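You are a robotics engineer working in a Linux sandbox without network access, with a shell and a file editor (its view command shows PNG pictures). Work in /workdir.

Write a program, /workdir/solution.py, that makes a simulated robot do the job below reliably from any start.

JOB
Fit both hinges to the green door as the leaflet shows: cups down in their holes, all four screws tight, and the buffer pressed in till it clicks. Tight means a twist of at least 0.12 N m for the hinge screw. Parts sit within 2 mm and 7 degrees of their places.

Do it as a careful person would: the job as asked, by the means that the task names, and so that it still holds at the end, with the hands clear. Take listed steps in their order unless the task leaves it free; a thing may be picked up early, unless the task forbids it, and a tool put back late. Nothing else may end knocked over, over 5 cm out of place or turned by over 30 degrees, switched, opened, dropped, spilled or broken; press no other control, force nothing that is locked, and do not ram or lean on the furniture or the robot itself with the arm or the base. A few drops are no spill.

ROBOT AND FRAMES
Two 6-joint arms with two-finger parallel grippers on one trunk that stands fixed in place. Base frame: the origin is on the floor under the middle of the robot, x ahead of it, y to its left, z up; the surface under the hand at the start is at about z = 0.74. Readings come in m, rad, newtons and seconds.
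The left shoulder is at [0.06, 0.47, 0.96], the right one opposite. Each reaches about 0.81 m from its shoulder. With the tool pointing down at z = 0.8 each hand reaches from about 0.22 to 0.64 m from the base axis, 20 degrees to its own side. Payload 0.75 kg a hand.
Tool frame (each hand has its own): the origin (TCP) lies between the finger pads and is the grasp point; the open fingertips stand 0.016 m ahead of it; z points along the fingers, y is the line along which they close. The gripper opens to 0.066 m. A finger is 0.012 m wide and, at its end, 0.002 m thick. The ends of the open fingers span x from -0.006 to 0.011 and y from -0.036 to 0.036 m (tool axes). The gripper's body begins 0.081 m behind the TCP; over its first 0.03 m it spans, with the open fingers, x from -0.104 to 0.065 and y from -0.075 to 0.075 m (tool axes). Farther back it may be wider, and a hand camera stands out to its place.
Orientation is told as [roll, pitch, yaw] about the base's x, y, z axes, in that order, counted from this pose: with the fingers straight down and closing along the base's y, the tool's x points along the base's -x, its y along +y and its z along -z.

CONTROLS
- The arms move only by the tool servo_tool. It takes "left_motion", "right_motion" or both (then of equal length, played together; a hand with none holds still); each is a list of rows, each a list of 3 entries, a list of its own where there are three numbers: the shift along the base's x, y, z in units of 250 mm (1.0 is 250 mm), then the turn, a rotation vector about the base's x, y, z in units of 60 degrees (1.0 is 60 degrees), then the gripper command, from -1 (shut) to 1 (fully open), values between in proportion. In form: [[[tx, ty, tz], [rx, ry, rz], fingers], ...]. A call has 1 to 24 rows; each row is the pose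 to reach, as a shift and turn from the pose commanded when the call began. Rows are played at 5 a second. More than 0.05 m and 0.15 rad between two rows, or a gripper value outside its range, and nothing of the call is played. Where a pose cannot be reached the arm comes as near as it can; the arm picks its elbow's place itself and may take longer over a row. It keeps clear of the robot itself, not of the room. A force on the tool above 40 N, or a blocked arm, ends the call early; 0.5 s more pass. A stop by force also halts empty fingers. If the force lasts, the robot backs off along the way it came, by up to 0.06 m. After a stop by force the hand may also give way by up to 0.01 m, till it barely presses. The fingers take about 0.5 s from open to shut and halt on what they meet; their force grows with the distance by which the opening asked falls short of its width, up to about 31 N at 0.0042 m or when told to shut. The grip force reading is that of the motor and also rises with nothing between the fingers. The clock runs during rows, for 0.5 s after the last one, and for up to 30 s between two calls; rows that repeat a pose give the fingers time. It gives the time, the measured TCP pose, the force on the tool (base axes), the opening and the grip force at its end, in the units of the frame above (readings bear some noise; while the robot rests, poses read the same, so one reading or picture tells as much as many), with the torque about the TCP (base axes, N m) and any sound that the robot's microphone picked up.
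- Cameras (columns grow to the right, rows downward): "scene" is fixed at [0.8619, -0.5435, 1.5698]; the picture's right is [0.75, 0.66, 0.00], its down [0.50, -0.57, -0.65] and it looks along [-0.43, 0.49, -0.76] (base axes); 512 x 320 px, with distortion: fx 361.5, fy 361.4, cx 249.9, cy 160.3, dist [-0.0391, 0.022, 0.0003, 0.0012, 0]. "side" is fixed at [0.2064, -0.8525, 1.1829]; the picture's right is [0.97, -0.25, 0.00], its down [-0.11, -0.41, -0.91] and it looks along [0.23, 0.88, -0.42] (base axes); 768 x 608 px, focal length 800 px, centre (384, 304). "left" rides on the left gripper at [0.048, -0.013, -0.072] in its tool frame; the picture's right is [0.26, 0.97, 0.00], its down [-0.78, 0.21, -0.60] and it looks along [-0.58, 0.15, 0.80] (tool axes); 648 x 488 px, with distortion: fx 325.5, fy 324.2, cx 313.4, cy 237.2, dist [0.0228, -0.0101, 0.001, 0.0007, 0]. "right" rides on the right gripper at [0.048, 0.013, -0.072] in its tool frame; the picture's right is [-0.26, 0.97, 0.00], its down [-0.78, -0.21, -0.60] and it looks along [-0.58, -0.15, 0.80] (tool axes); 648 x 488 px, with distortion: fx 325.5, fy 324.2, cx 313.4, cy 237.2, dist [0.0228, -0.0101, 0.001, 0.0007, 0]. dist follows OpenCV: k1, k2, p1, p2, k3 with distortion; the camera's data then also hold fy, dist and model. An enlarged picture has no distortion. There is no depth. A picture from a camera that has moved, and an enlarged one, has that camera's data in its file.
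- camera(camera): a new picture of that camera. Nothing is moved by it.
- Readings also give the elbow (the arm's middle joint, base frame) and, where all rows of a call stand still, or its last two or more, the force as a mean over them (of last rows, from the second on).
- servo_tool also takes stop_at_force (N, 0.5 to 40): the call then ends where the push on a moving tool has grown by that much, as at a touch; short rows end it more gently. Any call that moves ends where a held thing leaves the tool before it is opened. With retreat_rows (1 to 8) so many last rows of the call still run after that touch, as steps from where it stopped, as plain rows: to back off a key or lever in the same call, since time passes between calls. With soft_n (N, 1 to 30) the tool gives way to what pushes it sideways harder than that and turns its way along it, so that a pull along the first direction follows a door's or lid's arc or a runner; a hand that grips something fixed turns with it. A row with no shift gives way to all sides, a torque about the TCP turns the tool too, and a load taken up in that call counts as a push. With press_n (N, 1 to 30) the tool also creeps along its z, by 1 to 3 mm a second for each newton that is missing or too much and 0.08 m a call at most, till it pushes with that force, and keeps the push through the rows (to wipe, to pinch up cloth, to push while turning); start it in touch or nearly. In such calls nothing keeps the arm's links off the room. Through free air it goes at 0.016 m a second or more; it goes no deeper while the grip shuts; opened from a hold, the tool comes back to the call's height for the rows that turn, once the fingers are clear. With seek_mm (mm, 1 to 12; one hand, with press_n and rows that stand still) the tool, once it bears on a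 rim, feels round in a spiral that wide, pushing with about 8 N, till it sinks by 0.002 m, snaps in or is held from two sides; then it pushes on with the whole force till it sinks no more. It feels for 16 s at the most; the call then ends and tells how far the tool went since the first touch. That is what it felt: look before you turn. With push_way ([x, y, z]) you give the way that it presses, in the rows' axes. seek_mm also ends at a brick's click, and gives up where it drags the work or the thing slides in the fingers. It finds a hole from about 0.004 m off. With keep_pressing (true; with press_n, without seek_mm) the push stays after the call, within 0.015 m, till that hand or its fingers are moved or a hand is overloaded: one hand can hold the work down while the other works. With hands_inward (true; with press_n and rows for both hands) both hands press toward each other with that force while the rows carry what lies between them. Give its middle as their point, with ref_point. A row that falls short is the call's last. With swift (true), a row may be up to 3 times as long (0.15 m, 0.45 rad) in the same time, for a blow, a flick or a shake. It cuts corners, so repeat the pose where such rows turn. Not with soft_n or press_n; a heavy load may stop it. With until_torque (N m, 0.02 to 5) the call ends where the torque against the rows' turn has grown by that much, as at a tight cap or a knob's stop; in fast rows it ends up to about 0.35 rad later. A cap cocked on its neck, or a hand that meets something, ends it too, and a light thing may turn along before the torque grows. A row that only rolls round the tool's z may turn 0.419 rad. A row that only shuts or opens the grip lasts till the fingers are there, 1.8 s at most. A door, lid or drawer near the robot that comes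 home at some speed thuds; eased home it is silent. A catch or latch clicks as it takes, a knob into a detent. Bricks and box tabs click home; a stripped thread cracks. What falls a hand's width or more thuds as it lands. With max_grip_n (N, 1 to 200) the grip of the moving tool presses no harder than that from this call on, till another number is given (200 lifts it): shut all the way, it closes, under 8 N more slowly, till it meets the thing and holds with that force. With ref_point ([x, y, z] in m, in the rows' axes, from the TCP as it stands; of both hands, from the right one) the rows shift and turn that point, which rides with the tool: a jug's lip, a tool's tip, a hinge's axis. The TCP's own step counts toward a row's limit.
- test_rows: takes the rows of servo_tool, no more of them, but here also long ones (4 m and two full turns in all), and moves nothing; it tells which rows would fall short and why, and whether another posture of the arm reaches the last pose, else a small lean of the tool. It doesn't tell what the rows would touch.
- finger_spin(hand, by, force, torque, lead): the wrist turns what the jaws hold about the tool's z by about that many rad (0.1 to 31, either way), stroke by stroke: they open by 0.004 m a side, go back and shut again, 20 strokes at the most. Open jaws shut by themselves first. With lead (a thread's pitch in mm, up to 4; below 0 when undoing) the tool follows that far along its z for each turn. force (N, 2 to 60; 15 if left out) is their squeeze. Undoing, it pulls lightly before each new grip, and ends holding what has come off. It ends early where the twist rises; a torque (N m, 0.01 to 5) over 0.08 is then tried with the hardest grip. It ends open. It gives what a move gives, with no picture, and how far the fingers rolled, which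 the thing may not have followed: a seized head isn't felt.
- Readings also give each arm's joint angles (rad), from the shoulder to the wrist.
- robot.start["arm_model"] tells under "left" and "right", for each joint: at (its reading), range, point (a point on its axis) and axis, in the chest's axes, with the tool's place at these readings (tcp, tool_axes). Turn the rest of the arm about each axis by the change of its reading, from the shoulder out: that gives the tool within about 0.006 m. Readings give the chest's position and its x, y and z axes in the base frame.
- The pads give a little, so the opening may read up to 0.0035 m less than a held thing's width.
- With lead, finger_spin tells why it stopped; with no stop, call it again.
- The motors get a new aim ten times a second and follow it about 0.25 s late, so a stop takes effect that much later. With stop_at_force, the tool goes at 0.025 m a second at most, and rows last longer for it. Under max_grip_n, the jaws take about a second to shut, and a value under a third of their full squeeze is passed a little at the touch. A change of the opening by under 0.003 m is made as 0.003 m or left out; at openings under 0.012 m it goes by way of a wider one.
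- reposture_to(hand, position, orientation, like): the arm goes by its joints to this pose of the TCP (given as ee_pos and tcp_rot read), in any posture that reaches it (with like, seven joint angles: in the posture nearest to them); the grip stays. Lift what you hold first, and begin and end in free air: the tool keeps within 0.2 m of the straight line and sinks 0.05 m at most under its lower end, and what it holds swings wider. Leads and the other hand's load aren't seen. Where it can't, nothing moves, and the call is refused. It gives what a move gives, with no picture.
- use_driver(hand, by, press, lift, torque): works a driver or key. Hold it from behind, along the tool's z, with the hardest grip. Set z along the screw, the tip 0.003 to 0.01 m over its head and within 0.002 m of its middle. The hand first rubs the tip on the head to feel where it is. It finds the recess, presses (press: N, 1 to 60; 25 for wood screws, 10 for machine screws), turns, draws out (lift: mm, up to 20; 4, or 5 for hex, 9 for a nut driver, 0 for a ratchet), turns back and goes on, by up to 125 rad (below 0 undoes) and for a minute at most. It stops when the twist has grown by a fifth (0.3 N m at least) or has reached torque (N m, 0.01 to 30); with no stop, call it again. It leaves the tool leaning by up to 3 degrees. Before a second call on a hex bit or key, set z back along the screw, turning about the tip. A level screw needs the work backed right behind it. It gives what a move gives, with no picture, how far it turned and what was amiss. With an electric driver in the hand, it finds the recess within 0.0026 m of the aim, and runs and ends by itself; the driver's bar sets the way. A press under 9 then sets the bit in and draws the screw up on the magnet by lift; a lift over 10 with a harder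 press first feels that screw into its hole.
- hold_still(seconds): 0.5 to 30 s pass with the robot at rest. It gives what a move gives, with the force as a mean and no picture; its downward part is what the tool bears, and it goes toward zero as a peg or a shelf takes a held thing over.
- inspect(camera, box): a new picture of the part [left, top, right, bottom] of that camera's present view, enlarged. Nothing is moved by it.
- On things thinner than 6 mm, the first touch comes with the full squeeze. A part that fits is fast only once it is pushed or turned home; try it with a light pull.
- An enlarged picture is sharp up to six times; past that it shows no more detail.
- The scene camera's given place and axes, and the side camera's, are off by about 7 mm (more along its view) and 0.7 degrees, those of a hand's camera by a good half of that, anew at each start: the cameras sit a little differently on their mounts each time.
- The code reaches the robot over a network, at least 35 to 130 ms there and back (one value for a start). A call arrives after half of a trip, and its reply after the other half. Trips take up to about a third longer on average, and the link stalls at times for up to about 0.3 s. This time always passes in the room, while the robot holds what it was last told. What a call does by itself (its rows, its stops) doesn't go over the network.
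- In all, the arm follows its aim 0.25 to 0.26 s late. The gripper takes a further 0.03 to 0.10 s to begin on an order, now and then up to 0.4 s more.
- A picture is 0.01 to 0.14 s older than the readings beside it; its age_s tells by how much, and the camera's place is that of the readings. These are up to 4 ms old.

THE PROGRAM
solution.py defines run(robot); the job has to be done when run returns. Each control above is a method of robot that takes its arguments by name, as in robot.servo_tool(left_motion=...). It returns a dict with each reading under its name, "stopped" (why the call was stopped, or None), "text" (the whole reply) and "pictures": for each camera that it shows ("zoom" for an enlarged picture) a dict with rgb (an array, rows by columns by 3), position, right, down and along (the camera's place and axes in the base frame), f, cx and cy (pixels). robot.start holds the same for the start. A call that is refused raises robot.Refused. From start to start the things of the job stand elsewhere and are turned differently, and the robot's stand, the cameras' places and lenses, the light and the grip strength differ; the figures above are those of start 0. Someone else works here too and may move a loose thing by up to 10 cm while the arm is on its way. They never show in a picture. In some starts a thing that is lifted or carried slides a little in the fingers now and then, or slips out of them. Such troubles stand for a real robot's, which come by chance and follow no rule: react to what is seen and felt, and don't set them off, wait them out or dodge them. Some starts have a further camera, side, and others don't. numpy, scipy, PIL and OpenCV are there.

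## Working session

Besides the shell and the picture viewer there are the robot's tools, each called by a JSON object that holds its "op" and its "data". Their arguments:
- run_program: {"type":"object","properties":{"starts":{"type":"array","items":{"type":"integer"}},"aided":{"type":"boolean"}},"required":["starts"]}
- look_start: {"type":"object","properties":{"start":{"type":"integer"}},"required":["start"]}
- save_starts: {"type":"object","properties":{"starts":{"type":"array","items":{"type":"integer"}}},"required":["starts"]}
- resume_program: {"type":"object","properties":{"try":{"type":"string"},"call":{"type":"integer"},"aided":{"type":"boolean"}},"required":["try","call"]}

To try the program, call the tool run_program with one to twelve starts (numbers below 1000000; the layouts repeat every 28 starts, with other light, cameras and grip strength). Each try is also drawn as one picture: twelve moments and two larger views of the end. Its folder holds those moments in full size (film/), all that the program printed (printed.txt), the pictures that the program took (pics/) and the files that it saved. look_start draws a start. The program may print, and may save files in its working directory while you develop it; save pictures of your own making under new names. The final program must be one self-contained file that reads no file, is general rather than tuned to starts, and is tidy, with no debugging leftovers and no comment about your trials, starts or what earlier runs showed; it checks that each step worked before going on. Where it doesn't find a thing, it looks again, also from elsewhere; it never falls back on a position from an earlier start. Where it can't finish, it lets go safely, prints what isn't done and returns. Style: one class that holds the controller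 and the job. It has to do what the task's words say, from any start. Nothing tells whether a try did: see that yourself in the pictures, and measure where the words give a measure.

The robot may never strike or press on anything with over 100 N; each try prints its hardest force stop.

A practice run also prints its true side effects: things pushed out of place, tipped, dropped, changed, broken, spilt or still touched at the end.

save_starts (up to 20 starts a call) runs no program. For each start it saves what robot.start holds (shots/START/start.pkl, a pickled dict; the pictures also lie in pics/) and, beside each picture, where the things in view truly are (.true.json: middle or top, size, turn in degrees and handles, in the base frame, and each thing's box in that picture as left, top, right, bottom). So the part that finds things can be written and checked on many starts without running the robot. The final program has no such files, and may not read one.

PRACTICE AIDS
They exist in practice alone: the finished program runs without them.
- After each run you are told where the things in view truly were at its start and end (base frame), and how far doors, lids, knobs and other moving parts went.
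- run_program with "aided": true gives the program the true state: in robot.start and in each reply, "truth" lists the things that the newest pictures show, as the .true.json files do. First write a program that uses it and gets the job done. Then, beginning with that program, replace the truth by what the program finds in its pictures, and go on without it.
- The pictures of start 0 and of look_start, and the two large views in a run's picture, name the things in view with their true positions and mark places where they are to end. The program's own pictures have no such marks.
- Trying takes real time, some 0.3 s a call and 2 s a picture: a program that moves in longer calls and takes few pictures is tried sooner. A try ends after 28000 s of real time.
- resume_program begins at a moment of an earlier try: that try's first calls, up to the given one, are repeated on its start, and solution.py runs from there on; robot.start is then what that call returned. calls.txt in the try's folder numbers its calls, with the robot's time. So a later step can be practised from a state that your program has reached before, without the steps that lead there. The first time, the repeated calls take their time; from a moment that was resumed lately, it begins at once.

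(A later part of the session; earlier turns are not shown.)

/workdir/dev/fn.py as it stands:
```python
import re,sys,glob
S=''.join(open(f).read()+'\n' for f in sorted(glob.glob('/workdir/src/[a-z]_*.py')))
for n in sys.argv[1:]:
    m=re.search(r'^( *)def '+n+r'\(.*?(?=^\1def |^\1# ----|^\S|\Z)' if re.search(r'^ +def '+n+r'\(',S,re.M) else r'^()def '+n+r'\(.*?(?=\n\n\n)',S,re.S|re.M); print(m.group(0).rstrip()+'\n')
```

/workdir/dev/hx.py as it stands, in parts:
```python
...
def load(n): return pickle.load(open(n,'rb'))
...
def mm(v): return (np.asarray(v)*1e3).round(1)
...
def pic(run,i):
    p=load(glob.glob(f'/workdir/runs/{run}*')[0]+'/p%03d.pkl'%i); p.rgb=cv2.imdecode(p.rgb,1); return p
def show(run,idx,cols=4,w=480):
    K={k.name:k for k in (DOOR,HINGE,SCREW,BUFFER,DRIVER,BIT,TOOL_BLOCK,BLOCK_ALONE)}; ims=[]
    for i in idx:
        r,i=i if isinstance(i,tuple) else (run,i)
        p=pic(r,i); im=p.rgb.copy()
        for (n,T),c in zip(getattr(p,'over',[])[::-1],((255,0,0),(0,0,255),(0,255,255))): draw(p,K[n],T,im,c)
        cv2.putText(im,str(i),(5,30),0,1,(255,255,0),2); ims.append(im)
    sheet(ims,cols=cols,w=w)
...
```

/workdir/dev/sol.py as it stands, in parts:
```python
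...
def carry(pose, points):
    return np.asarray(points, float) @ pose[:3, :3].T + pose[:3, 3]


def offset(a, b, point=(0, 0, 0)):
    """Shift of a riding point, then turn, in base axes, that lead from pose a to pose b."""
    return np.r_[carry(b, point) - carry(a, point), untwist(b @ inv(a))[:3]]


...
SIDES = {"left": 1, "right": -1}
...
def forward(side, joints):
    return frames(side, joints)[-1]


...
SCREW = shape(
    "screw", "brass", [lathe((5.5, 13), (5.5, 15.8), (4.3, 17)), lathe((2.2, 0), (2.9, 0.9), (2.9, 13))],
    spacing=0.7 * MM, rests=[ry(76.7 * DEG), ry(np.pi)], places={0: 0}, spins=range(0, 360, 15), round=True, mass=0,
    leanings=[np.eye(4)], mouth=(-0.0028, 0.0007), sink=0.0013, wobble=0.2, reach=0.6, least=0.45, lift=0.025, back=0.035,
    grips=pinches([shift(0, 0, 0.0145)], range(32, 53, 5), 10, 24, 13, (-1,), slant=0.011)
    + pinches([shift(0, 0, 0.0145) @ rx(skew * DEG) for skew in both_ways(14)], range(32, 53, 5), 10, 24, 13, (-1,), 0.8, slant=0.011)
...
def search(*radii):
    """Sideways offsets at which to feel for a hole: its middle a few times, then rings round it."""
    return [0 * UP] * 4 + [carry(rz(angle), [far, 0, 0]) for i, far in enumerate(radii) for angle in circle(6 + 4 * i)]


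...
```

```bash
cd /workdir; python dev/fn.py stand feel_for_mouth tip_over stands look_again press_buffer stowed part_in next_part hinge_fits screws_in find_again find; grep -h "FAIL" runs/05[4-9]*/log.txt runs/06*/log.txt | sed 's/^ *[0-9]* FAIL //; s/ |.*//' | sort | uniq -c | sort -rn
```

```text
    def stand(self, kind, hole):
        """Stand a screw or the buffer upright in the mouth of its hole."""
        thing = self.next_part(kind, hole)
        if not (thing.lost or self.holder(thing)) and norm((thing.pose - self.door.pose @ hole)[:2, 3]) < 0.012:
            thing.seat = hole                             # it was found so near that it may stand there after all
            self.look_again(thing)
            if thing.seat is not None:
                return
        arm, pose = self.bring(thing, lambda: rolled(self.door.pose @ hole), kind.lift)
        seat = inv(self.door.pose) @ pose
        self.sight_door(arm, pose[:3, 3], 0.012)
        try:
            entered = self.feel_for_mouth(arm, hole, seat)
        finally:
            if not arm.held:
                thing.seat = hole
        if not entered:
            self.rise(arm, kind.lift)
            self.set_aside(arm)
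            raise RuntimeError(f"the {kind.name} does not find its hole")
        self.let_go(arm)
        thing.seat = hole
        thing.lost = not self.stands(arm, thing)

    def feel_for_mouth(self, arm, hole, seat):
        """Dab the held thing's tip at a hole; returns whether it is seen to have entered."""
        def goal(aside):
            return shift(aside) @ self.door.pose @ seat @ inv(arm.grip.hold), arm.grip.hold[:3, 3]

        kind, bare = arm.held.kind, -0.019 * np.sign(hole[0, 3]) * self.door.pose[:3, 0]
        self.line(arm, goal(bare + 0.012 * UP)[0])
        self.settle(arm, *goal(bare + 0.006 * UP), tries=2)
        self.dab(arm, *goal(bare), deep=0.003)
        self.tip_over(arm, hole)
        level, aligned, caught, unseen_tips = self.door.pose[2, 3], None, UP, 0
        for aside in search(0.001, 0.002):
            pivoted = 0 if aligned is None else angle_between(aligned, arm.grip.hold)
            if aligned is None or 5 * DEG < pivoted < 20 * DEG:
                self.settle(arm, *goal(0.005 * UP), tries=2)
                self.tip_over(arm, hole, level)
                aligned = arm.grip.hold
            if self.door.lost:
                raise RuntimeError("the hole is not where it was")
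            eye = self.eye_over(hole)
            if pivoted > 20 * DEG or unseen_tips > 2 or not arm.grip.fine or norm(eye) > 0.0026:
                break
            self.dab(arm, *goal(0.6 * eye + aside), deep=kind.sink)
            for pressed in (False, True):
                tip, eye = self.tip_over(arm, hole, level), self.eye_over(hole)
                if tip is None or self.door.lost or tip[2] < kind.mouth[0]:
                    unseen_tips += 1
                    break
                inside = tip[2] < kind.mouth[1]
                leeway = 0.003 if norm(tip - caught) < 0.0007 else 0.0013 + 2.5 * max(-tip[2], 0)
                if inside and norm(eye) < 0.0022 and norm(tip[:2]) < leeway:
                    return True
                caught = tip if inside else UP            # a tip that the next dab leaves in the same place is held there
                if inside or pressed or not arm.grip.fine or norm((tip - eye)[:2]) > 0.0013:
                    break
                self.press_on(arm, tip[2] + kind.sink)
        return False

    def tip_over(self, arm, hole, level=None):
        """Where the held thing's tip is from a hole, by one picture of both; None if the tip is not seen.

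        A slanting view cannot tell near from high, so either the door's level is given or the tip rests on the door.
        """
        picture = self.close_up(arm, hole)
        seen = self.check_hold(arm, picture)
        tip, sight = (picture.tool @ arm.grip.hold)[:3, 3], (self.door.pose @ hole - picture.pose)[:3, 3]
        level = np.clip(tip[2], TABLE + BOARD - 0.004, TABLE + BOARD + 0.004) if level is None else level
        self.move_door(shift(sight * (level - self.door.pose[2, 3]) / sight[2]) @ self.door.pose)
        place = carry(self.door.pose, hole[:3, 3])
        if arm.held.kind is BUFFER:                       # close by, it hides its hole
            found = self.fit_hole(picture, [(BUFFER, picture.tool @ arm.grip.hold)]) or norm(tip - place) < 0.012
        else:
            found = any(self.fit_door(picture, place, loose, level=level) for loose in (0.5, 2.0))
        self.door.lost = not found
        return tip - carry(self.door.pose, hole[:3, 3]) if seen else None

    def stands(self, arm, thing):
        """See whether a screw or the buffer is upright in its hole, and take note of its pose."""
        kind, place = thing.kind, (self.door.pose @ thing.seat)[:3, 3]
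        picture = self.close_up(arm, thing.seat)
        self.fit_door(picture, place)
        mouth = self.door.pose @ thing.seat
        others = [(DOOR, self.door.pose)] + [(other.kind, other.pose) for other in self.things if other.kind is HINGE]
        sunk = thing.pushed or kind is BUFFER
        guesses = [mouth @ shift(0, 0, depth) for depth in ((0, -0.004, -0.008, -0.011) if sunk else (0,))]
        if kind is BUFFER:                                # it hides its hole, so it is the door's best mark there
            guesses = sweep(picture, shaded(kind), guesses[2:3], 0.008) + guesses
        for guess in guesses:
            fit = track(picture, shaded(kind), guess, [0.08, 0.08, 0.001, 0.0008, 0.0008, 0.002 if sunk else 0.0007], (2.5, 1.5, 1, 0.6), guess, others)
            thing.score, thing.error = fit.score, untwist(inv(mouth) @ fit.pose)
            aside = (fit.pose - mouth)[:3, 3] * LEVEL
            if fit.score > kind.least and fit.pose[2, 2] > 0.96 and norm(aside) < (0.008 if kind is BUFFER else 0.0025):
                self.move_door(shift(aside) @ self.door.pose)
                thing.pose, thing.lost = fit.pose, False
                return True
        return False

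    def look_again(self, thing):
        """Find out whether a part is still in its hole, and how it sits there."""
        self.prepare(self.door)
        hole = shift(thing.seat[:3, 3])
        for chance in (0, 2):
            if chance:
                self.find_door()
            if thing.kind is HINGE:
                if self.seated(thing, hole, chance):
                    return
            else:
                place = (self.door.pose @ hole)[:3, 3] + 0.008 * UP
                if self.stands(self.look_from_above(place, (50, 40, 60), chance=chance, but=thing), thing):
                    return
        thing.seat = None

    def press_buffer(self):
        """Press the standing buffer home with the shut fingertips."""
        buffer = self.part_in(BUFFER_HOLE)
        self.prepare(buffer)
        arm, goal, point = self.touch(carry(buffer.pose, BUFFER_TOP))
        self.settle(arm, shift(0, 0, 0.006) @ goal, point)
        self.dab(arm, goal, point, deep=0.002)
        with suppress(RuntimeError):                      # the hardest push may end in a stop by force
            for force in range(12, 73, 5):
                if "snap" not in self.heard:
                    self.bear_down(arm, goal, point, force)
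        buffer.left = carry(self.tool(arm), point)[2] - self.door.pose[2, 3] - HOME - BUFFER_TOP[2]
        self.bear_down(arm, goal, point, 0)
        self.rise(arm, 0.03)
        buffer.fast = "snap" in self.heard
        buffer.lost = not buffer.fast
        if not buffer.fast:
            raise RuntimeError("the buffer has not clicked in")

    def stowed(self):
        return self.in_block(self.driver) and not (self.driver.lost or self.holder(self.driver))

    def part_in(self, seat):
        return next((thing for thing in self.things if thing.seat is not None and norm((thing.seat - seat)[:2, 3]) < 0.005), None)

    def next_part(self, kind, seat):
        """The loose part of a kind that is to go to a seat: the one in hand, or else the nearest easy one."""
        place = (self.door.pose @ seat)[:3, 3]
        return min((thing for thing in self.things if thing.kind is kind and thing.seat is None),
                   key=lambda thing: norm(thing.pose[:3, 3] - place) + 0.1 * thing.misses - 9 * bool(self.holder(thing)))

    def hinge_fits(self, cup):
        """Whether a hinge is in a hole, with a screw in it or else still square enough to take one."""
        hinge = self.part_in(cup)
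        return hinge and (abs(heading(hinge.seat)) < 3 * DEG or any(self.screws_in(cup)))

    def screws_in(self, cup):
        return [self.part_in(shift(cup[:3, 3] + eye)) for eye in EYES]

    def find_again(self, thing):
        """Search ever wider round the place where a thing was last known to be, and then all over the table."""
        thing.lost = True
        if self.in_block(thing):
            thing.pose = shift(self.block.pose[:3, 3]) @ rz(heading(thing.pose))
            with suppress(RuntimeError):
                return self.find_driver([])
        known, last, refuted = thing.pose, carry(thing.pose, thing.kind.middle), []
        last[2] = self.level(last[:2]) + thing.kind.size / 7
        for attempt in range(10):
            place = last + np.r_[self.rng.normal(0, 0.03 * attempt, 2), 0] if attempt < 6 else self.somewhere()
            with suppress(RuntimeError):
                arm = self.look_from_above(place, chance=min(attempt / 2, 2), but=thing)
                if attempt == 0 and self.examine(arm, thing, place) and self.confirm(thing):
                    return
                suspects = [(merit - norm(point - last) * (attempt < 6), point)
                            for merit, point in self.suspects(thing.kind, [self.picture(arm)], thing)
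                            if sum(norm(point - other) < 0.02 for other in refuted) < 2]
                for _, point in sorted(suspects, key=lambda suspect: -suspect[0])[:3]:
                    if self.examine(arm, thing, point) and self.confirm(thing, 0.7):
                        return
                    refuted.append(point)
            thing.pose = known
        raise RuntimeError(f"a {thing.kind.name} is not found again")

    def find(self, kind, count):
        """Find so many things of a kind, looking closely at the likeliest places in the views so far."""
        refuted = []
        for attempt in range(12 + 2 * count):
            if sum(thing.kind is kind for thing in self.things) == count:
                return
            suspects = [(merit * (0.3 if self.on_door(point) else 1) * 0.4 ** looks, point, looks)
                        for merit, point in self.suspects(kind, self.views())
                        for looks in [sum(norm(point - other) < 0.02 for other in refuted)] if looks < 2]
            if not suspects or attempt > count + 3 and attempt % 2:
                arm = self.look_from_above(self.somewhere(), chance=1.0)
                arm.views.append(self.picture(arm))
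                continue
            (_, point, looks), thing = max(suspects, key=lambda suspect: suspect[0]), new(kind, None)
            arm = self.look_from_above(point, (30, 40, 20), chance=1.0) if looks else self.look_from_above(point)
            if self.examine(arm, thing, point) and self.confirm(thing):
                self.things.append(thing)
            else:
                refuted.append(point)
        raise RuntimeError(f"a {kind.name} is not found")

     79 no grip brings the screw to its place
     58 no grip brings the hinge to its place
     29 the screw left the fingers
     23 the screw does not find its hole
     18 the screw has not gone down
     16 the door is not where it was
     15 the hinge left the fingers
     13 a hinge is not found again
     12 there is no room to lay the driver down
     11 a screw is not found again
     10 dropped for the test
      8 the screw does not come into a grip that serves
      7 the door does not slide
      5 no fingertip reaches the place to be pressed
      5 a driver is not found again
      4 the hole is not where it was
      4 the hinge does not sit right
      4 the cup does not find its hole
      3 the driver left the fingers
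      3 the buffer does not find its hole
      3 no grip brings the buffer to its place
      2 the screw is not seen under the bit
      2 the right arm was stopped: stopped in row 8 (right hand): the arm was blocked; the commanded pose is now the measured one
      2 the right arm was stopped: stopped in row 7 (right hand): the arm was blocked; the commanded pose is now the measured one
      2 the buffer left the fingers
      1 the right arm was stopped: stopped in row 6 (right hand): the arm was blocked; the commanded pose is now the measured one
      1 the right arm was stopped: stopped in row 6 (right hand): the arm was blocked (hand on something outside); the commanded pose is now the measured one
      1 the right arm was stopped: stopped in row 10 (right hand): the arm was blocked; the commanded pose is now the measured one
      1 the right arm was stopped: stopped in row 1 (right hand): the force on the tool passed its limit at 48 N (the readings are from after the stop); the commanded pose is now the measured one
      1 the right arm was stopped: stopped in row 1 (right hand): the force on the tool passed its limit at 40 N (the readings are from after the stop); the commanded pose is now the measured one
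      1 the left arm was stopped: stopped in row 8 (left hand): the force on the tool passed its limit at 40 N (the readings are from after the stop); the commanded pose is now the measured one
      1 a screw is not found
```

```bash
cd /workdir; grep -h " aim " runs/062_start*/log.txt | cut -c1-100; sed -n '/^def pic/,$p' dev/hx.py | head -60
```

```text
493 aim True bit 0.54 screw 0.76 [ 3.2  1.1 19.9] pic 116
496 aim True bit 0.51 screw 0.69 [-1.4 -0.   7.7] pic 117
512 aim True bit 0.88 screw 0.82 [-0.7 -1.1 18.1] pic 119
515 aim True bit 0.90 screw 0.80 [ 1.7  0.1 11.8] pic 120
531 aim True bit 0.69 screw 0.79 [-2.3 -2.  17.9] pic 122
533 aim True bit 0.71 screw 0.76 [-0.6 -0.4  8.9] pic 123
549 aim True bit 0.85 screw 0.70 [-0.6 -1.4 16.8] pic 125
551 aim True bit 0.81 screw 0.63 [-0.  -0.4  8.8] pic 126
512 aim True bit 0.64 screw 0.71 [-2.5  0.1 16.5] pic 117
515 aim True bit 0.63 screw 0.71 [-0.3  0.1  9.7] pic 118
531 aim True bit 0.64 screw 0.81 [ 0.3 -0.3 17.7] pic 120
534 aim True bit 0.70 screw 0.78 [-0.4  1.7  8.8] pic 121
573 aim True bit 0.66 screw 0.61 [ 1.1 -0.2 22.2] pic 127
576 aim True bit 0.74 screw 0.62 [ 0.7 -1.2 13.1] pic 128
623 aim True bit 0.72 screw 0.52 [-0.2 -0.4 19.3] pic 136
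626 aim True bit 0.71 screw 0.56 [-2.1  0.5  8.7] pic 137
642 aim False bit 0.68 screw 0.32 [ 2.7  1.3 20.2] pic 139
737 aim True bit 0.64 screw 0.61 [ 1.   2.  18.6] pic 163
740 aim True bit 0.63 screw 0.58 [ 0.4 -2.5  9.7] pic 164
891 aim True bit 0.44 screw 0.62 [ 0.6  0.9 13. ] pic 328
894 aim True bit 0.46 screw 0.54 [ 5.3 -0.2  4.3] pic 329
548 aim True bit 0.70 screw 0.68 [ 3.3 -1.7 15.6] pic 120
550 aim True bit 0.63 screw 0.59 [0.8 2.  7.2] pic 121
566 aim True bit 0.81 screw 0.76 [-0.7  1.  16.6] pic 123
568 aim True bit 0.87 screw 0.77 [0.6 1.1 6.9] pic 124
583 aim True bit 0.52 screw 0.73 [ 0.  -0.4 16.2] pic 126
586 aim True bit 0.70 screw 0.65 [0.1 1.7 7.4] pic 127
603 aim True bit 0.81 screw 0.66 [ 0.5  1.7 17.9] pic 129
605 aim True bit 0.94 screw 0.72 [0.9 1.9 7.6] pic 130
def pic(run,i):
    p=load(glob.glob(f'/workdir/runs/{run}*')[0]+'/p%03d.pkl'%i); p.rgb=cv2.imdecode(p.rgb,1); return p
def show(run,idx,cols=4,w=480):
    K={k.name:k for k in (DOOR,HINGE,SCREW,BUFFER,DRIVER,BIT,TOOL_BLOCK,BLOCK_ALONE)}; ims=[]
    for i in idx:
        r,i=i if isinstance(i,tuple) else (run,i)
        p=pic(r,i); im=p.rgb.copy()
        for (n,T),c in zip(getattr(p,'over',[])[::-1],((255,0,0),(0,0,255),(0,255,255))): draw(p,K[n],T,im,c)
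        cv2.putText(im,str(i),(5,30),0,1,(255,255,0),2); ims.append(im)
    sheet(ims,cols=cols,w=w)
def revive(run,name='state'):
    S=relink(load(glob.glob(f'/workdir/runs/{run}*')[0]+f'/{name}.pkl'))
    F=offline([[],[]]); F.arms,F.things,F.door,F.driver,F.block,F.unseen=S.arms,S.things,S.door,S.driver,S.block,None
    F.joints=lambda arm:PARKED; return F
```

```bash
cd /workdir; python - <<'E'
import sys; sys.path.insert(0,'/workdir/dev')
from hx import *
show('062_start174',[327,328,329,('062_start159',137),('062_start159',139),('062_start159',140)],3,600)
E
```

```text
(no output)
```

View /workdir/tmp/a.png

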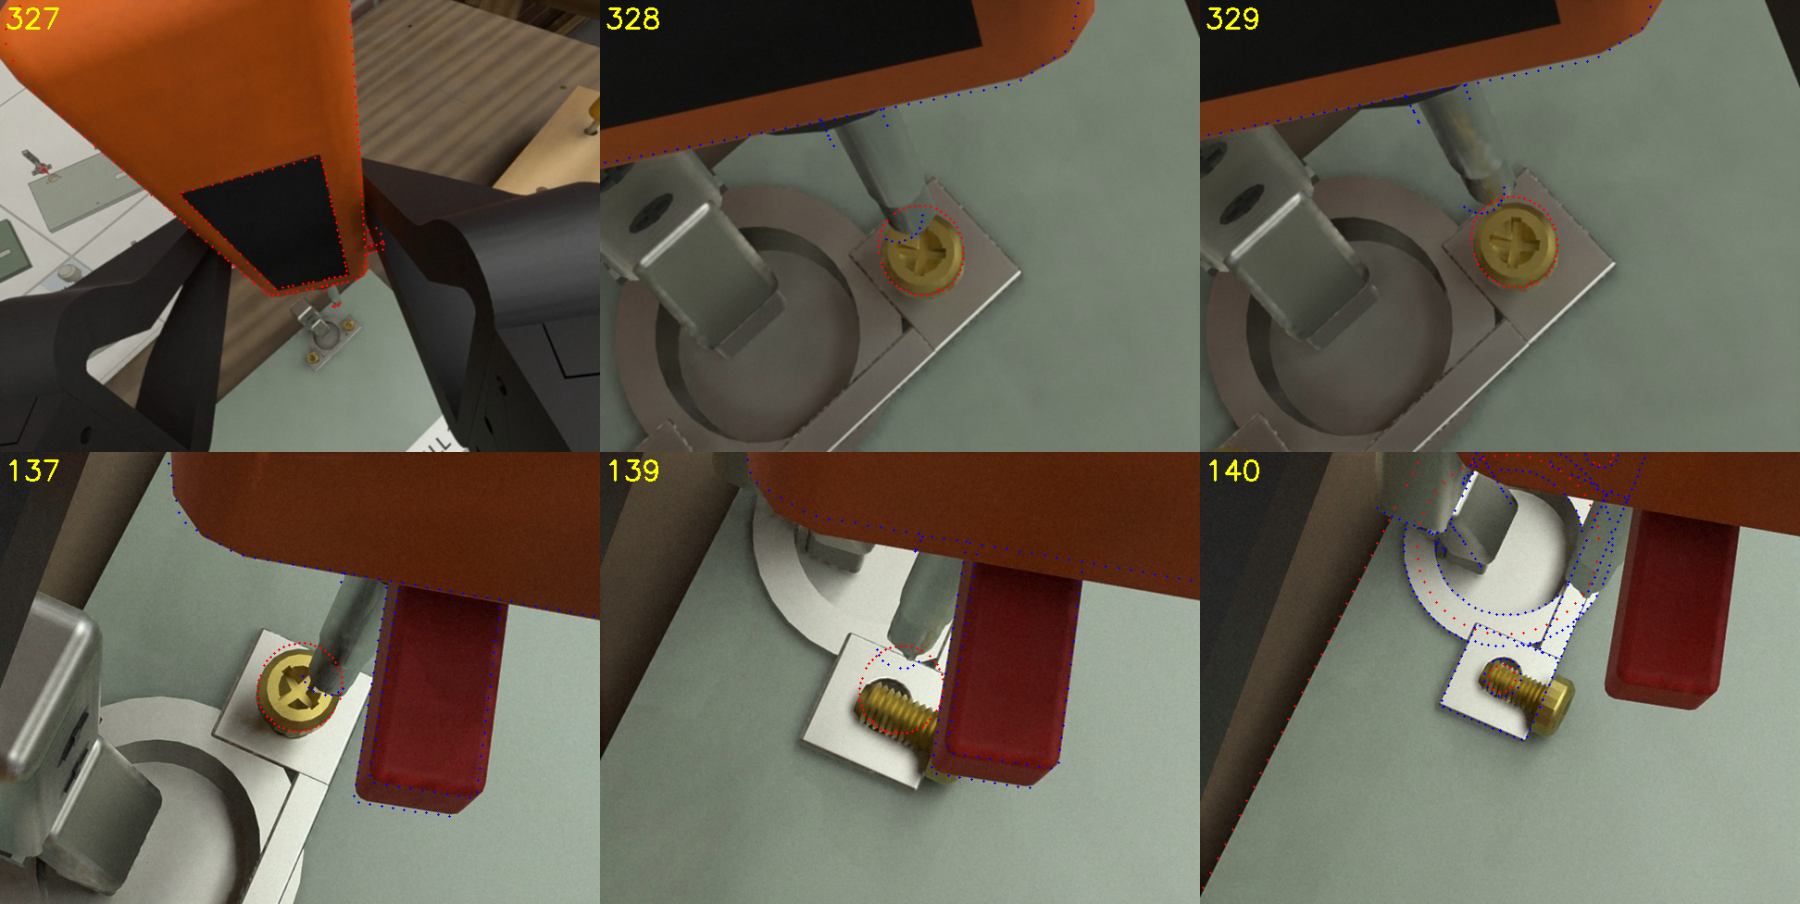

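```bash
cd /workdir; python dev/fn.py track; python - <<'E'
import sys; sys.path.insert(0,'/workdir/dev')
from hx import *
for run,ids in (('062_start174',(326,327,328,329,330)),('062_start159',(125,126,127,128,134,135,136,137))):
  for i in ids:
    p=pic(run,i); o=dict(p.over)
    D=o.get('bit',o.get('driver'))
    t=[t for t in p.truth if 'driver' in t['name']]
    s=o.get('screw')
    ts=[] if s is None else sorted([t['centre'] for t in p.truth if t['name']=='hinge screw'],key=lambda c:norm(np.array(c)-s[:3,3]))[:1]
    print(i,list(o), None if D is None else (mm((inv(p.tool)@D)[:3,3]), mm(carry(D,[0,0,.153]))), [(x['centre'],x['tilt']) for x in t], None if s is None else mm(carry(s,SCREW.middle)),ts)
E
```

```text
def track(picture, kind, pose, doubt, windows=(3, 2, 1, 0.6), about=None, others=()):
    """Pull a pose onto the picture's edges, which are sought within ever narrower windows (mm).

    doubt holds the prior spread of turn and shift in the frame about.  Returns the pose, the
    share of the edges that is in sight, the share of those that fit (score), their number and
    the information matrix of the fit.
    """
    about = shift(carry(pose, kind.middle)) if about is None else about
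    inner, x, prior = inv(about) @ pose, np.zeros(6), np.diag(np.asarray(doubt, float) ** -2)
    screens = [planes for other in others for planes in solids(*other)]
    for window in windows:
        index, pixels, normals = edges(picture, kind, about @ twist(x) @ inner)
        shown = len(index) and (sample(unhindered(picture), pixels) > 0.99) & ~hidden(
            skin(kind, about @ twist(x) @ inner, index), picture.pose[:3, 3], screens)
        if np.sum(shown) < 12:
            return Record(pose=pose, score=0, share=0, count=0, information=0 * prior, evenness=0)
        dots = np.median(scale(picture, carry(pose, kind.points[index])))
        reach = max(window * MM * dots, 2)
        steps = np.arange(-np.ceil(reach) - 1, np.ceil(reach) + 2)
        probes = pixels[:, None] + steps[:, None] * normals[:, None]
        strength = contrast(kind.look, *(sample(d, probes) for d in slopes(picture, kind.look)),
                            normals[:, :1, None], normals[:, 1:, None])
        middle = strength[:, 1:-1]
        peaks = ((middle >= strength[:, :-2]) & (middle > strength[:, 2:]) & (middle > 0.016)
                 & (sample(unhindered(picture), probes[:, 1:-1]) > 0.99))
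        merit = peaks * middle ** 0.5 * np.exp(-0.7 * (steps[1:-1] / reach) ** 2)
        found = np.flatnonzero(shown & peaks.any(1))
        best = merit[found].argmax(1)
        a, b, c = (strength[found, best + k] for k in range(3))
        targets = pixels[found] + normals[found] * (steps[best + 1] + 0.5 * (a - c) / (a - 2 * b + c))[:, None]

        def misses(x):
            points = carry(about @ twist(x) @ inner, kind.points[index[found]])
            return ((project(picture, points) - targets) * normals[found]).sum(1)

        for tightness in (0.8, 0.5, 0.35):
            miss = misses(x)
            jac = np.array([(misses(x + 1e-6 * d) - miss) / 1e-6 for d in np.eye(6)]).T
            weights = (1 + (miss / (reach * tightness)) ** 2) ** -2 / (2.0 + (0.7 * MM * dots) ** 2)
            information = jac.T @ (jac * weights[:, None])
            x = x - np.linalg.solve(information + prior, jac.T @ (weights * miss) + prior @ x)
    fitting, weights = found[abs(misses(x)) < max(0.3 * MM * dots, 0.9)], kind.weights[index]
    return Record(pose=about @ twist(x) @ inner, count=len(fitting), information=information,
                  score=weights[fitting].sum() / max(weights[shown].sum(), 20), share=shown.mean(),
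                  evenness=evenness(normals, fitting, kind.points[index, 2] > 0.016))
Traceback (most recent call last):
  File "<stdin>", line 10, in <module>
KeyError: 'tilt'
```

```bash
cd /workdir; python - <<'E'
import sys; sys.path.insert(0,'/workdir/dev')
from hx import *
for run,ids in (('062_start174',(326,327,328,329,330)),('062_start159',(125,126,127,128,134,135,136,137))):
  for i in ids:
    p=pic(run,i); o=dict(p.over)
    D=o.get('bit',o.get('driver'))
    t=[t for t in p.truth if 'cross' in t['name']]
    s=o.get('screw')
    ts=[] if s is None else sorted([t['centre'] for t in p.truth if t['name']=='hinge screw'],key=lambda c:norm(np.array(c)-s[:3,3]))[:1]
    print(i,list(o), None if D is None else (mm((inv(p.tool)@D)[:3,3]), mm(carry(D,[0,0,.153]))), [(x['centre'],x.get('tilt')) for x in t], None if s is None else mm(carry(s,SCREW.middle)),ts)
E
```

```text
326 ['driver'] (array([-132.9,    0. ,   66.5]), array([ 566.1, -410.5,  970.7])) [([0.571, -0.406, 0.977], 1), ([0.571, -0.403, 0.873], None), ([0.586, -0.485, 0.841], 2)] None []
327 ['driver'] (array([-130.8,    0.8,   62.7]), array([ 605.4, -193.8, 1014.6])) [([0.608, -0.19, 1.018], 1), ([0.606, -0.188, 0.914], None), ([0.586, -0.485, 0.841], 2)] None []
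328 ['bit', 'screw'] (array([-131.3,    0.9,   61.9]), array([ 603.1, -190.6,  938.4])) [([0.606, -0.187, 0.942], 1), ([0.605, -0.187, 0.839], None), ([0.586, -0.485, 0.841], 2)] [ 602.  -191.1  766. ] [[0.605, -0.187, 0.766]]
329 ['bit', 'screw'] (array([-131.4,    1.1,   61.7]), array([ 607.1, -191. ,  929.8])) [([0.61, -0.187, 0.934], 1), ([0.61, -0.188, 0.83], None), ([0.586, -0.485, 0.841], 2)] [ 602.1 -190.9  766. ] [[0.605, -0.187, 0.766]]
330 ['driver'] (array([-132.6,    1.7,   56.5]), array([ 569. , -394.6,  977.1])) [([0.574, -0.39, 0.981], 3), ([0.57, -0.386, 0.877], None), ([0.586, -0.485, 0.841], 2)] None []
125 ['driver'] (array([-132.1,   -1. ,   70.9]), array([403.8, -48.4, 793.8])) [([0.41, -0.049, 0.795], 88), ([0.484, -0.123, 0.793], None)] None []
126 ['driver'] (array([-133. ,   -1.3,   72.4]), array([ 595. ,   95.3, 1019. ])) [([0.603, 0.093, 1.019], 2), ([0.605, 0.092, 0.915], None)] None []
127 ['bit', 'screw'] (array([-133.5,   -1.3,   71.7]), array([597.7,  98.8, 947.1])) [([0.606, 0.096, 0.947], 1), ([0.606, 0.095, 0.843], None)] [597.6  98.4 765.5] [[0.606, 0.096, 0.766]]
128 ['bit', 'screw'] (array([-134.3,   -1.6,   70.4]), array([598.1,  97.2, 938.1])) [([0.606, 0.094, 0.935], 1), ([0.606, 0.091, 0.831], None)] [598.   98.5 765.5] [[0.606, 0.096, 0.766]]
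134 ['driver'] (array([-133.2,   -0.9,   69.4]), array([405.7,  57.5, 796.1])) [([0.413, 0.055, 0.797], 90), ([0.509, 0.097, 0.796], None)] None []
135 ['driver'] (array([-133.7,   -1.1,   70.9]), array([ 594. ,   97.7, 1011.5])) [([0.602, 0.096, 1.014], 1), ([0.603, 0.097, 0.91], None)] None []
136 ['bit', 'screw'] (array([-133.9,   -1.1,   70.8]), array([597.1,  98. , 944.3])) [([0.605, 0.096, 0.946], 0), ([0.605, 0.096, 0.843], None)] [597.8  98.3 765.5] [[0.606, 0.096, 0.766]]
137 ['bit', 'screw'] (array([-133.9,   -1. ,   71. ]), array([596.7,  98.4, 933.7])) [([0.604, 0.096, 0.936], 0), ([0.604, 0.096, 0.832], None)] [598.1  98.3 765.5] [[0.606, 0.096, 0.766]]
```

```bash
cd /workdir; cat > dev/t23.py <<'E'
import re,glob,sys
import numpy as np
for f in sorted(sum([glob.glob(f'runs/{r}*/log.txt') for r in sys.argv[1:]],[])):
    L=open(f,errors='ignore').read().split('\n'); out=[]
    for a,l in zip(L,L[1:]):
        m=re.search(r'grip driver (\w+) (\w+) z \[([^\]]*)\] x \[([^\]]*)\]',l)
        if m: out.append('\n   '+m[1][0]+str(round(np.degrees(np.arccos(-float(m[3].split()[2])))/5)*5))
        m=re.search(r'aim True.*\[([^\]]*)\]',l); d=re.search(r'dab \[([^\]]*)\]',a)
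        if m and d:
            v=np.array(m[1].split(),float); w=np.array(d[1].split(),float)
            h=18 if v[2]>13.05 and not(last==18 if 'last' in dir() else False) or ('last' in dir() and last==9) else 9
            last=h
            out.append('(%.1f,%.1f,%.1f)'%tuple(v-w-[0,0,h]))
    print(f.split('/')[1],' '.join(out))
E
python dev/t23.py 060 061 062 | cut -c1-200; python dev/fn.py picture; tail -5 runs/062_start174/calls.txt | cut -c1-200; sed -n '889,899p' runs/062_start174/calls.txt | cut -c1-250
```

```text
060_start102 
   r85 (1.0,-0.2,-0.2) (-0.2,-0.7,0.1) 
   r85 (1.0,-0.3,-0.2) (-0.1,-0.9,-0.3) (0.3,-0.5,-0.2) (0.0,-0.9,-0.1) (-1.0,-0.6,0.2) (0.1,-1.0,-0.3) 
   l65 (-0.3,1.0,0.2) (0.7,0.2,0.6) 
   r85
060_start122 
060_start157 
   r85 (0.8,2.3,-0.5) (0.5,-0.7,-0.4) 
   r85 (2.5,0.5,-0.2) (-0.7,-1.3,-0.6) 
   r85 (2.6,0.9,-0.2) (0.6,-0.8,-0.2) (2.1,-0.6,-0.2) (0.3,-0.4,-0.1) 
   l55 (-3.2,0.6,0.3) (0.5,0.4,0.1) (0.1,0.5,0.2) (0.7,0.6,0.3) 
   r85
060_start72 
   r85 (1.7,1.9,-0.4) (-0.4,0.2,-0.5) (-1.4,-0.5,-0.2) (0.2,0.4,-0.3) 
   l65 (-2.1,-0.6,0.2) (-0.6,0.4,0.4) (0.0,0.3,0.0) (-0.5,0.3,0.4) 
   r85
060_start90 
   r85 
   r85 
   r85 (1.1,2.7,-0.5) (-0.2,0.3,-0.5) 
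   r85 (2.1,3.1,-0.4) (-0.7,0.5,-0.4) (0.1,-0.5,-0.4) (-0.3,-0.1,-0.4) (-0.3,-0.1,-0.4) (-0.7,-0.6,-0.5) (-0.7,-0.6,-0.4) (-0.2,-0.1,-0.2)
061_start103 
   r85 (1.3,1.2,-0.4) (0.6,0.2,-0.3) (-0.3,-0.3,-0.2) (0.3,0.2,0.0) 
   l55
061_start131 
061_start135 
   r85 
   r85 
   r85 (0.7,-0.4,-0.4) (0.7,-0.6,-0.5) (1.0,-1.1,-0.3) (0.2,-0.8,-0.4) 
   l65 (-0.7,1.8,0.2) (0.1,-0.0,0.3) (-0.4,0.3,0.1) (1.3,0.6,0.2) 
   r85
061_start140 
   r85 (2.3,0.4,0.0) (0.0,-0.2,-0.3) (-0.6,-1.3,-0.2) (0.0,0.0,-0.2) 
   l55 
   r85
061_start150 
061_start165 
   r85 (1.1,-0.5,-0.1) (-1.1,0.3,0.0) 
   r85 (-0.4,-0.8,-0.4) (-0.5,0.5,-0.5) (0.1,0.1,0.0) (-1.2,0.3,0.0) (-0.6,0.8,-0.3) (-0.4,0.4,-0.1) (-0.4,0.4,0.3) (-0.7,0.6,-0.2)
062_start132 
   r75 (2.0,-1.7,-0.4) (-0.8,-0.7,-0.6) (-2.1,-1.2,0.0) (-0.7,-0.6,-0.4) (-2.2,-2.1,-0.4) (-1.1,-0.7,-0.7) (-0.5,-0.9,-0.1) (-0.7,-0.7,-0.1)
062_start159 
   r75 (-1.3,0.4,-0.3) (-0.8,0.1,-0.4) (-0.5,0.4,-0.4) (-1.0,0.0,-0.5) 
   l65 (-0.8,-0.5,0.1) (-0.4,0.8,0.0) 
   l65 (0.5,0.4,0.0) (0.1,-1.0,0.3) 
   l65 
   l65 (0.2,0.4,-0.3) (-0.1,-1.2,0.2) 
   r65
062_start174 
   r65 
   r65 (3.4,-0.2,-5.3) (2.9,-0.3,-5.0)
062_start178 
062_start193 
   r75 (2.9,-0.9,-1.8) (0.8,1.3,-1.5) (-0.3,1.1,-1.4) (0.6,1.2,-1.5) (-0.6,0.4,-1.3) (0.1,1.6,-1.5) (0.1,1.4,-1.2) (0.6,1.6,-1.4)
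062_start92 
    def picture(self, arm, point=None, size=None):
        """A picture from a hand's camera, enlarged to a field of some size round a point."""
        rows, columns = arm.lens["rgb"].shape[:2]
        width, middle = columns, np.array([columns, rows]) / 2
        if point is not None:
            x, y, z = carry(inv(self.tool(arm) @ arm.mount @ CAMERA[arm.name]), point)
            if z < 0.02:
                raise RuntimeError("the place to be seen is not before the camera")
            middle = np.array([x, y]) / z * arm.lens["f"] + [arm.lens["cx"], arm.lens["cy"]]
            width = np.clip(arm.lens["f"] * size / z * columns / rows, columns / 6, columns)
        span = np.array([width, width * rows / columns])
        corner = np.clip(middle - span / 2, 0, [columns, rows] - span)
        picture = self.snapshot(arm.name, np.r_[corner, corner + span])
        picture.read = nearest(arm.side, picture.pose @ inv(CAMERA[arm.name]), self.joints(arm) - arm.bias)
        picture.opening, picture.tint = self.width(arm) + (0.002 if arm.held else 0), arm.tint
        return self.place_picture(arm, picture)

938 3117.3 s servo_tool
939 3118.9 s servo_tool
940 3118.9 s inspect
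941 3124.9 s servo_tool
942 3128.9 s servo_tool
889 3017.7 s servo_tool
890 3019.6 s servo_tool
891 3019.7 s inspect
892 3021.7 s servo_tool
893 3023.7 s servo_tool
894 3023.8 s inspect
895 3026.2 s servo_tool
896 3028.4 s servo_tool
897 3030.6 s servo_tool
898 3032.8 s servo_tool
899 3034.4 s servo_tool
```

```bash
cd /workdir; python dev/fn.py snapshot place_picture; grep -n "CAMERA" src/*.py | head; python - <<'E'
import sys; sys.path.insert(0,'/workdir/dev')
from hx import *
import os
for run in ('062_start174','062_start193','062_start159','062_start132'):
    S=load(f'/workdir/runs/{run}/state.pkl'); D={d[-1]:d for d in S.dabs}
    out=[]
    for f in sorted(glob.glob(f'/workdir/runs/{run}/p[0-9]*.pkl')):
        p=load(f)
        if p.n-1 in D and D[p.n-1][0]==p.arm:
            d=D[p.n-1]; side=SIDES[p.arm]
            T=forward(side,d[8]); 
            out.append((p.n,p.arm[0],d[9],mm(offset(T,p.tool)[:3]),mm(offset(T,p.tool)[3:]), mm((inv(T)@p.tool)[:3,3])))
    print(run,len(out))
    for o in out[::max(1,len(out)//9)]+[o for o in out if o[2]=='driver'][:2]: print('  ',*o)
E
```

```text
    def snapshot(self, camera, box):
        data = self.call("inspect", camera=camera, box=box.astype(int).tolist())["pictures"]["zoom"]
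        pose = shift(data["position"])
        u, _, v = np.linalg.svd(np.array([data["right"], data["down"], data["along"]]).T)
        pose[:3, :3] = u @ v
        return Record(rgb=np.asarray(data["rgb"]), f=data["f"], centre=np.array([data["cx"], data["cy"]]),
                      pose=pose, blinds=[], cache={})

    def place_picture(self, arm, picture):
        picture.tool = forward(arm.side, picture.read + arm.bias)
        picture.pose = picture.tool @ arm.mount @ CAMERA[arm.name]
        picture.blinds = finger_solids(picture.tool, picture.opening)
        return picture

src/a_geometry.py:103:CAMERA = {"left": twist([-0.5439, -0.4187, 1.2643, 0.04828, -0.01277, -0.07266]),
src/e_look.py:16:            x, y, z = carry(inv(self.tool(arm) @ arm.mount @ CAMERA[arm.name]), point)
src/e_look.py:24:        picture.read = nearest(arm.side, picture.pose @ inv(CAMERA[arm.name]), self.joints(arm) - arm.bias)
src/e_look.py:36:        picture.pose = picture.tool @ arm.mount @ CAMERA[arm.name]
src/e_look.py:47:        sight = inv(arm.mount @ CAMERA[arm.name] @ rx(7 * DEG) @ shift(0, 0, distance))
src/e_look.py:93:                    eye = forward(arm.side, read + own[:6]) @ twist(own[6:]) @ CAMERA[arm.name]
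src/f_handle.py:269:        camera, ring = arm.mount @ CAMERA[arm.name], place + lathe((radius / MM, 0), sides=8)
062_start174 62
   139 r hinge [ 5.8 -0.8 -1.7] [0.8 0.  0.3] [-3.7 -0.8  4.8]
   151 r hinge [ 6.2 -0.8 -1.9] [0.6 0.6 0.8] [-3.7 -0.6  5.3]
   167 r hinge [ 6.  -0.6 -1.3] [1.7 0.1 0.8] [-3.5 -0.5  5. ]
   669 r screw [ 4.3  4.1 -2.3] [1.6 0.2 0.2] [-3.6 -1.4  5.1]
   681 r screw [ 4.   4.1 -2.1] [ 0.1  0.8 -0. ] [-3.4 -1.2  4.9]
   693 r screw [ 4.1  3.8 -1.8] [ 0.7  0.6 -0. ] [-3.3 -1.4  4.6]
   759 l screw [-0.2  0.1 -0. ] [ 1.5  1.2 -0.3] [ 0.2 -0.1 -0.1]
   811 r screw [ 5.7 -2.1 -1.5] [1.5 0.5 0.3] [-3.8 -0.4  4.9]
   839 r screw [ 5.6 -2.3 -1.6] [1.3 0.7 0.7] [-3.7 -0.7  5. ]
   851 r screw [ 5.4 -1.9 -1.7] [0.9 0.5 0.6] [-3.3 -0.4  4.9]
   891 r driver [ 3.3 -0.4 -5.2] [ 1.1  0.8 -0.1] [-3.4 -1.3  4.9]
   891 r driver [ 3.3 -0.4 -5.2] [ 1.1  0.8 -0.1] [-3.4 -1.3  4.9]
   894 r driver [ 3.4 -0.3 -4.9] [ 1.3  0.9 -1.5] [-3.3 -1.5  4.8]
062_start193 25
   86 r None [ 0.9  0.9 -0.8] [ 0.6 -2.   0.4] [-0.7  0.5  1.2]
   343 r screw [ 0.6  1.7 -0.4] [ 1.6 -1.4 -1.1] [-1.1  0.8  1.3]
   347 r screw [ 0.8  1.3 -0.6] [ 1.5 -1.2 -0.9] [-0.8  0.3  1.4]
   392 r screw [ 0.2  2.1 -0.6] [ 1.6 -2.2 -1.3] [-1.5  0.3  1.6]
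   461 l screw [-0.4 -0.3  0.4] [ 1.  -1.9  0.4] [-0.2 -0.5 -0.4]
   466 l screw [-0.4 -0.4  0.1] [ 1.9 -1.5 -0.3] [ 0.  -0.5 -0.1]
   518 r screw [ 0.6  0.3 -0.8] [ 1.2 -2.4  0.7] [-0.   0.5  1. ]
   548 r driver [ 0.3  1.1 -1.7] [ 1.3 -2.2 -0.2] [-1.6 -1.   0.8]
   566 r driver [ 0.3  0.9 -1.4] [ 1.6 -1.5 -0.2] [-1.2 -0.8  0.9]
   583 r driver [ 0.2  1.2 -1.3] [ 1.4 -1.2  0.4] [-1.1 -1.2  0.8]
   603 r driver [ 0.1  1.4 -1.2] [ 1.8 -2.3 -0.2] [-0.9 -1.2  1.1]
   700 r buffer [-1.1  1.8 -0.4] [ 1.8 -1.9  0.5] [-1.2 -0.4  1.8]
   705 r buffer [-1.2  1.6 -0.6] [ 2.2 -1.3 -0.5] [-1.  -0.3  1.8]
   548 r driver [ 0.3  1.1 -1.7] [ 1.3 -2.2 -0.2] [-1.6 -1.   0.8]
   550 r driver [ 0.5  0.9 -1.4] [ 1.6 -1.6 -0.5] [-1.3 -0.9  0.8]
062_start159 35
   156 l hinge [ 0.2 -0.6  0.1] [-0.3 -0.5 -0.8] [0.2 0.6 0.1]
   219 l screw [ 0.  -0.6  0.2] [-0.4 -0.2  0.8] [-0.3 -0.6 -0. ]
   290 r screw [-0.6  0.  -0.1] [ 0.2 -0.6  0.2] [ 0.2  0.5 -0.2]
   344 l screw [-0.1 -0.5 -1.3] [-0.1  1.8  0.8] [ 0.6 -0.5  1.2]
   406 r None [-0.3  0.1 -0.4] [-0.7 -1.   0.7] [-0.3 -0.2  0.3]
   478 r screw [-0.8  0.  -0.1] [ 0.1 -0.6  0.3] [ 0.6  0.4 -0.3]
   512 r driver [-0.9  0.1 -0.2] [-0.4 -1.7 -0.3] [-0.4 -0.4 -0.7]
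   534 r driver [-1.   0.2 -0.6] [-0.7 -1.   0.7] [-0.8 -0.5 -0.7]
   623 l driver [-0.1 -0.6  0.2] [ 0.2 -0.3  0.3] [0.4 0.3 0.5]
   692 l screw [ 0.2 -0.7  0.1] [-0.4 -0.1  0.1] [-0.5 -0.5  0.2]
   737 l driver [-0.1 -0.8 -0.2] [-0.3  0.5 -2. ] [0.2 0.3 0.8]
   835 r buffer [-0.9  0.1 -0.3] [-0.1 -0.4  0.3] [ 0.6  0.6 -0.4]
   512 r driver [-0.9  0.1 -0.2] [-0.4 -1.7 -0.3] [-0.4 -0.4 -0.7]
   515 r driver [-0.7  0.1 -0.5] [-0.1 -0.8  0.4] [-0.7 -0.3 -0.5]
062_start132 33
   206 r screw [-0.8 -0.4 -0.3] [-0.2  0.6  2. ] [ 0.9 -0.  -0.3]
   256 r screw [-0.5 -0.7 -0.1] [0.4 0.3 2.4] [ 0.7  0.3 -0.3]
   308 l screw [0.8 0.1 0. ] [0.  0.2 0.4] [-0.5  0.6  0.2]
   315 l screw [-0.  -0.9  0.3] [-0.4 -0.3  0.1] [-0.7 -0.7  0. ]
   349 l screw [ 0.5 -0.1  0.2] [1.2 0.2 0.8] [-0.5  0.2  0.1]
   380 r screw [-0.5 -0.6 -0.1] [ 0.4 -0.6  0.8] [ 0.2 -0.7  0.1]
   420 r screw [-0.7 -0.4 -0.1] [-0.3  0.6  1.6] [ 0.6 -0.6 -0.2]
   464 r screw [-0.7 -0.4 -0.1] [0.7 0.6 1. ] [ 0.5 -0.6 -0.2]
   512 r driver [-0.7 -0.7 -0.1] [-0.2 -0.   1.7] [-0.3  0.7 -0.6]
   533 r driver [-0.7 -0.6 -0.6] [-0.1 -0.3  1.2] [-0.8  0.4 -0.6]
   643 r buffer [-0.5 -0.8 -0.3] [ 0.1 -0.1  2.2] [ 0.5  0.9 -0. ]
   493 r driver [-0.8 -0.7 -0.4] [0.5 0.2 1.4] [-0.6  0.8 -0.7]
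   496 r driver [-0.7 -0.6 -0.5] [ 0.4 -0.1  2.2] [-0.7  0.7 -0.5]
```

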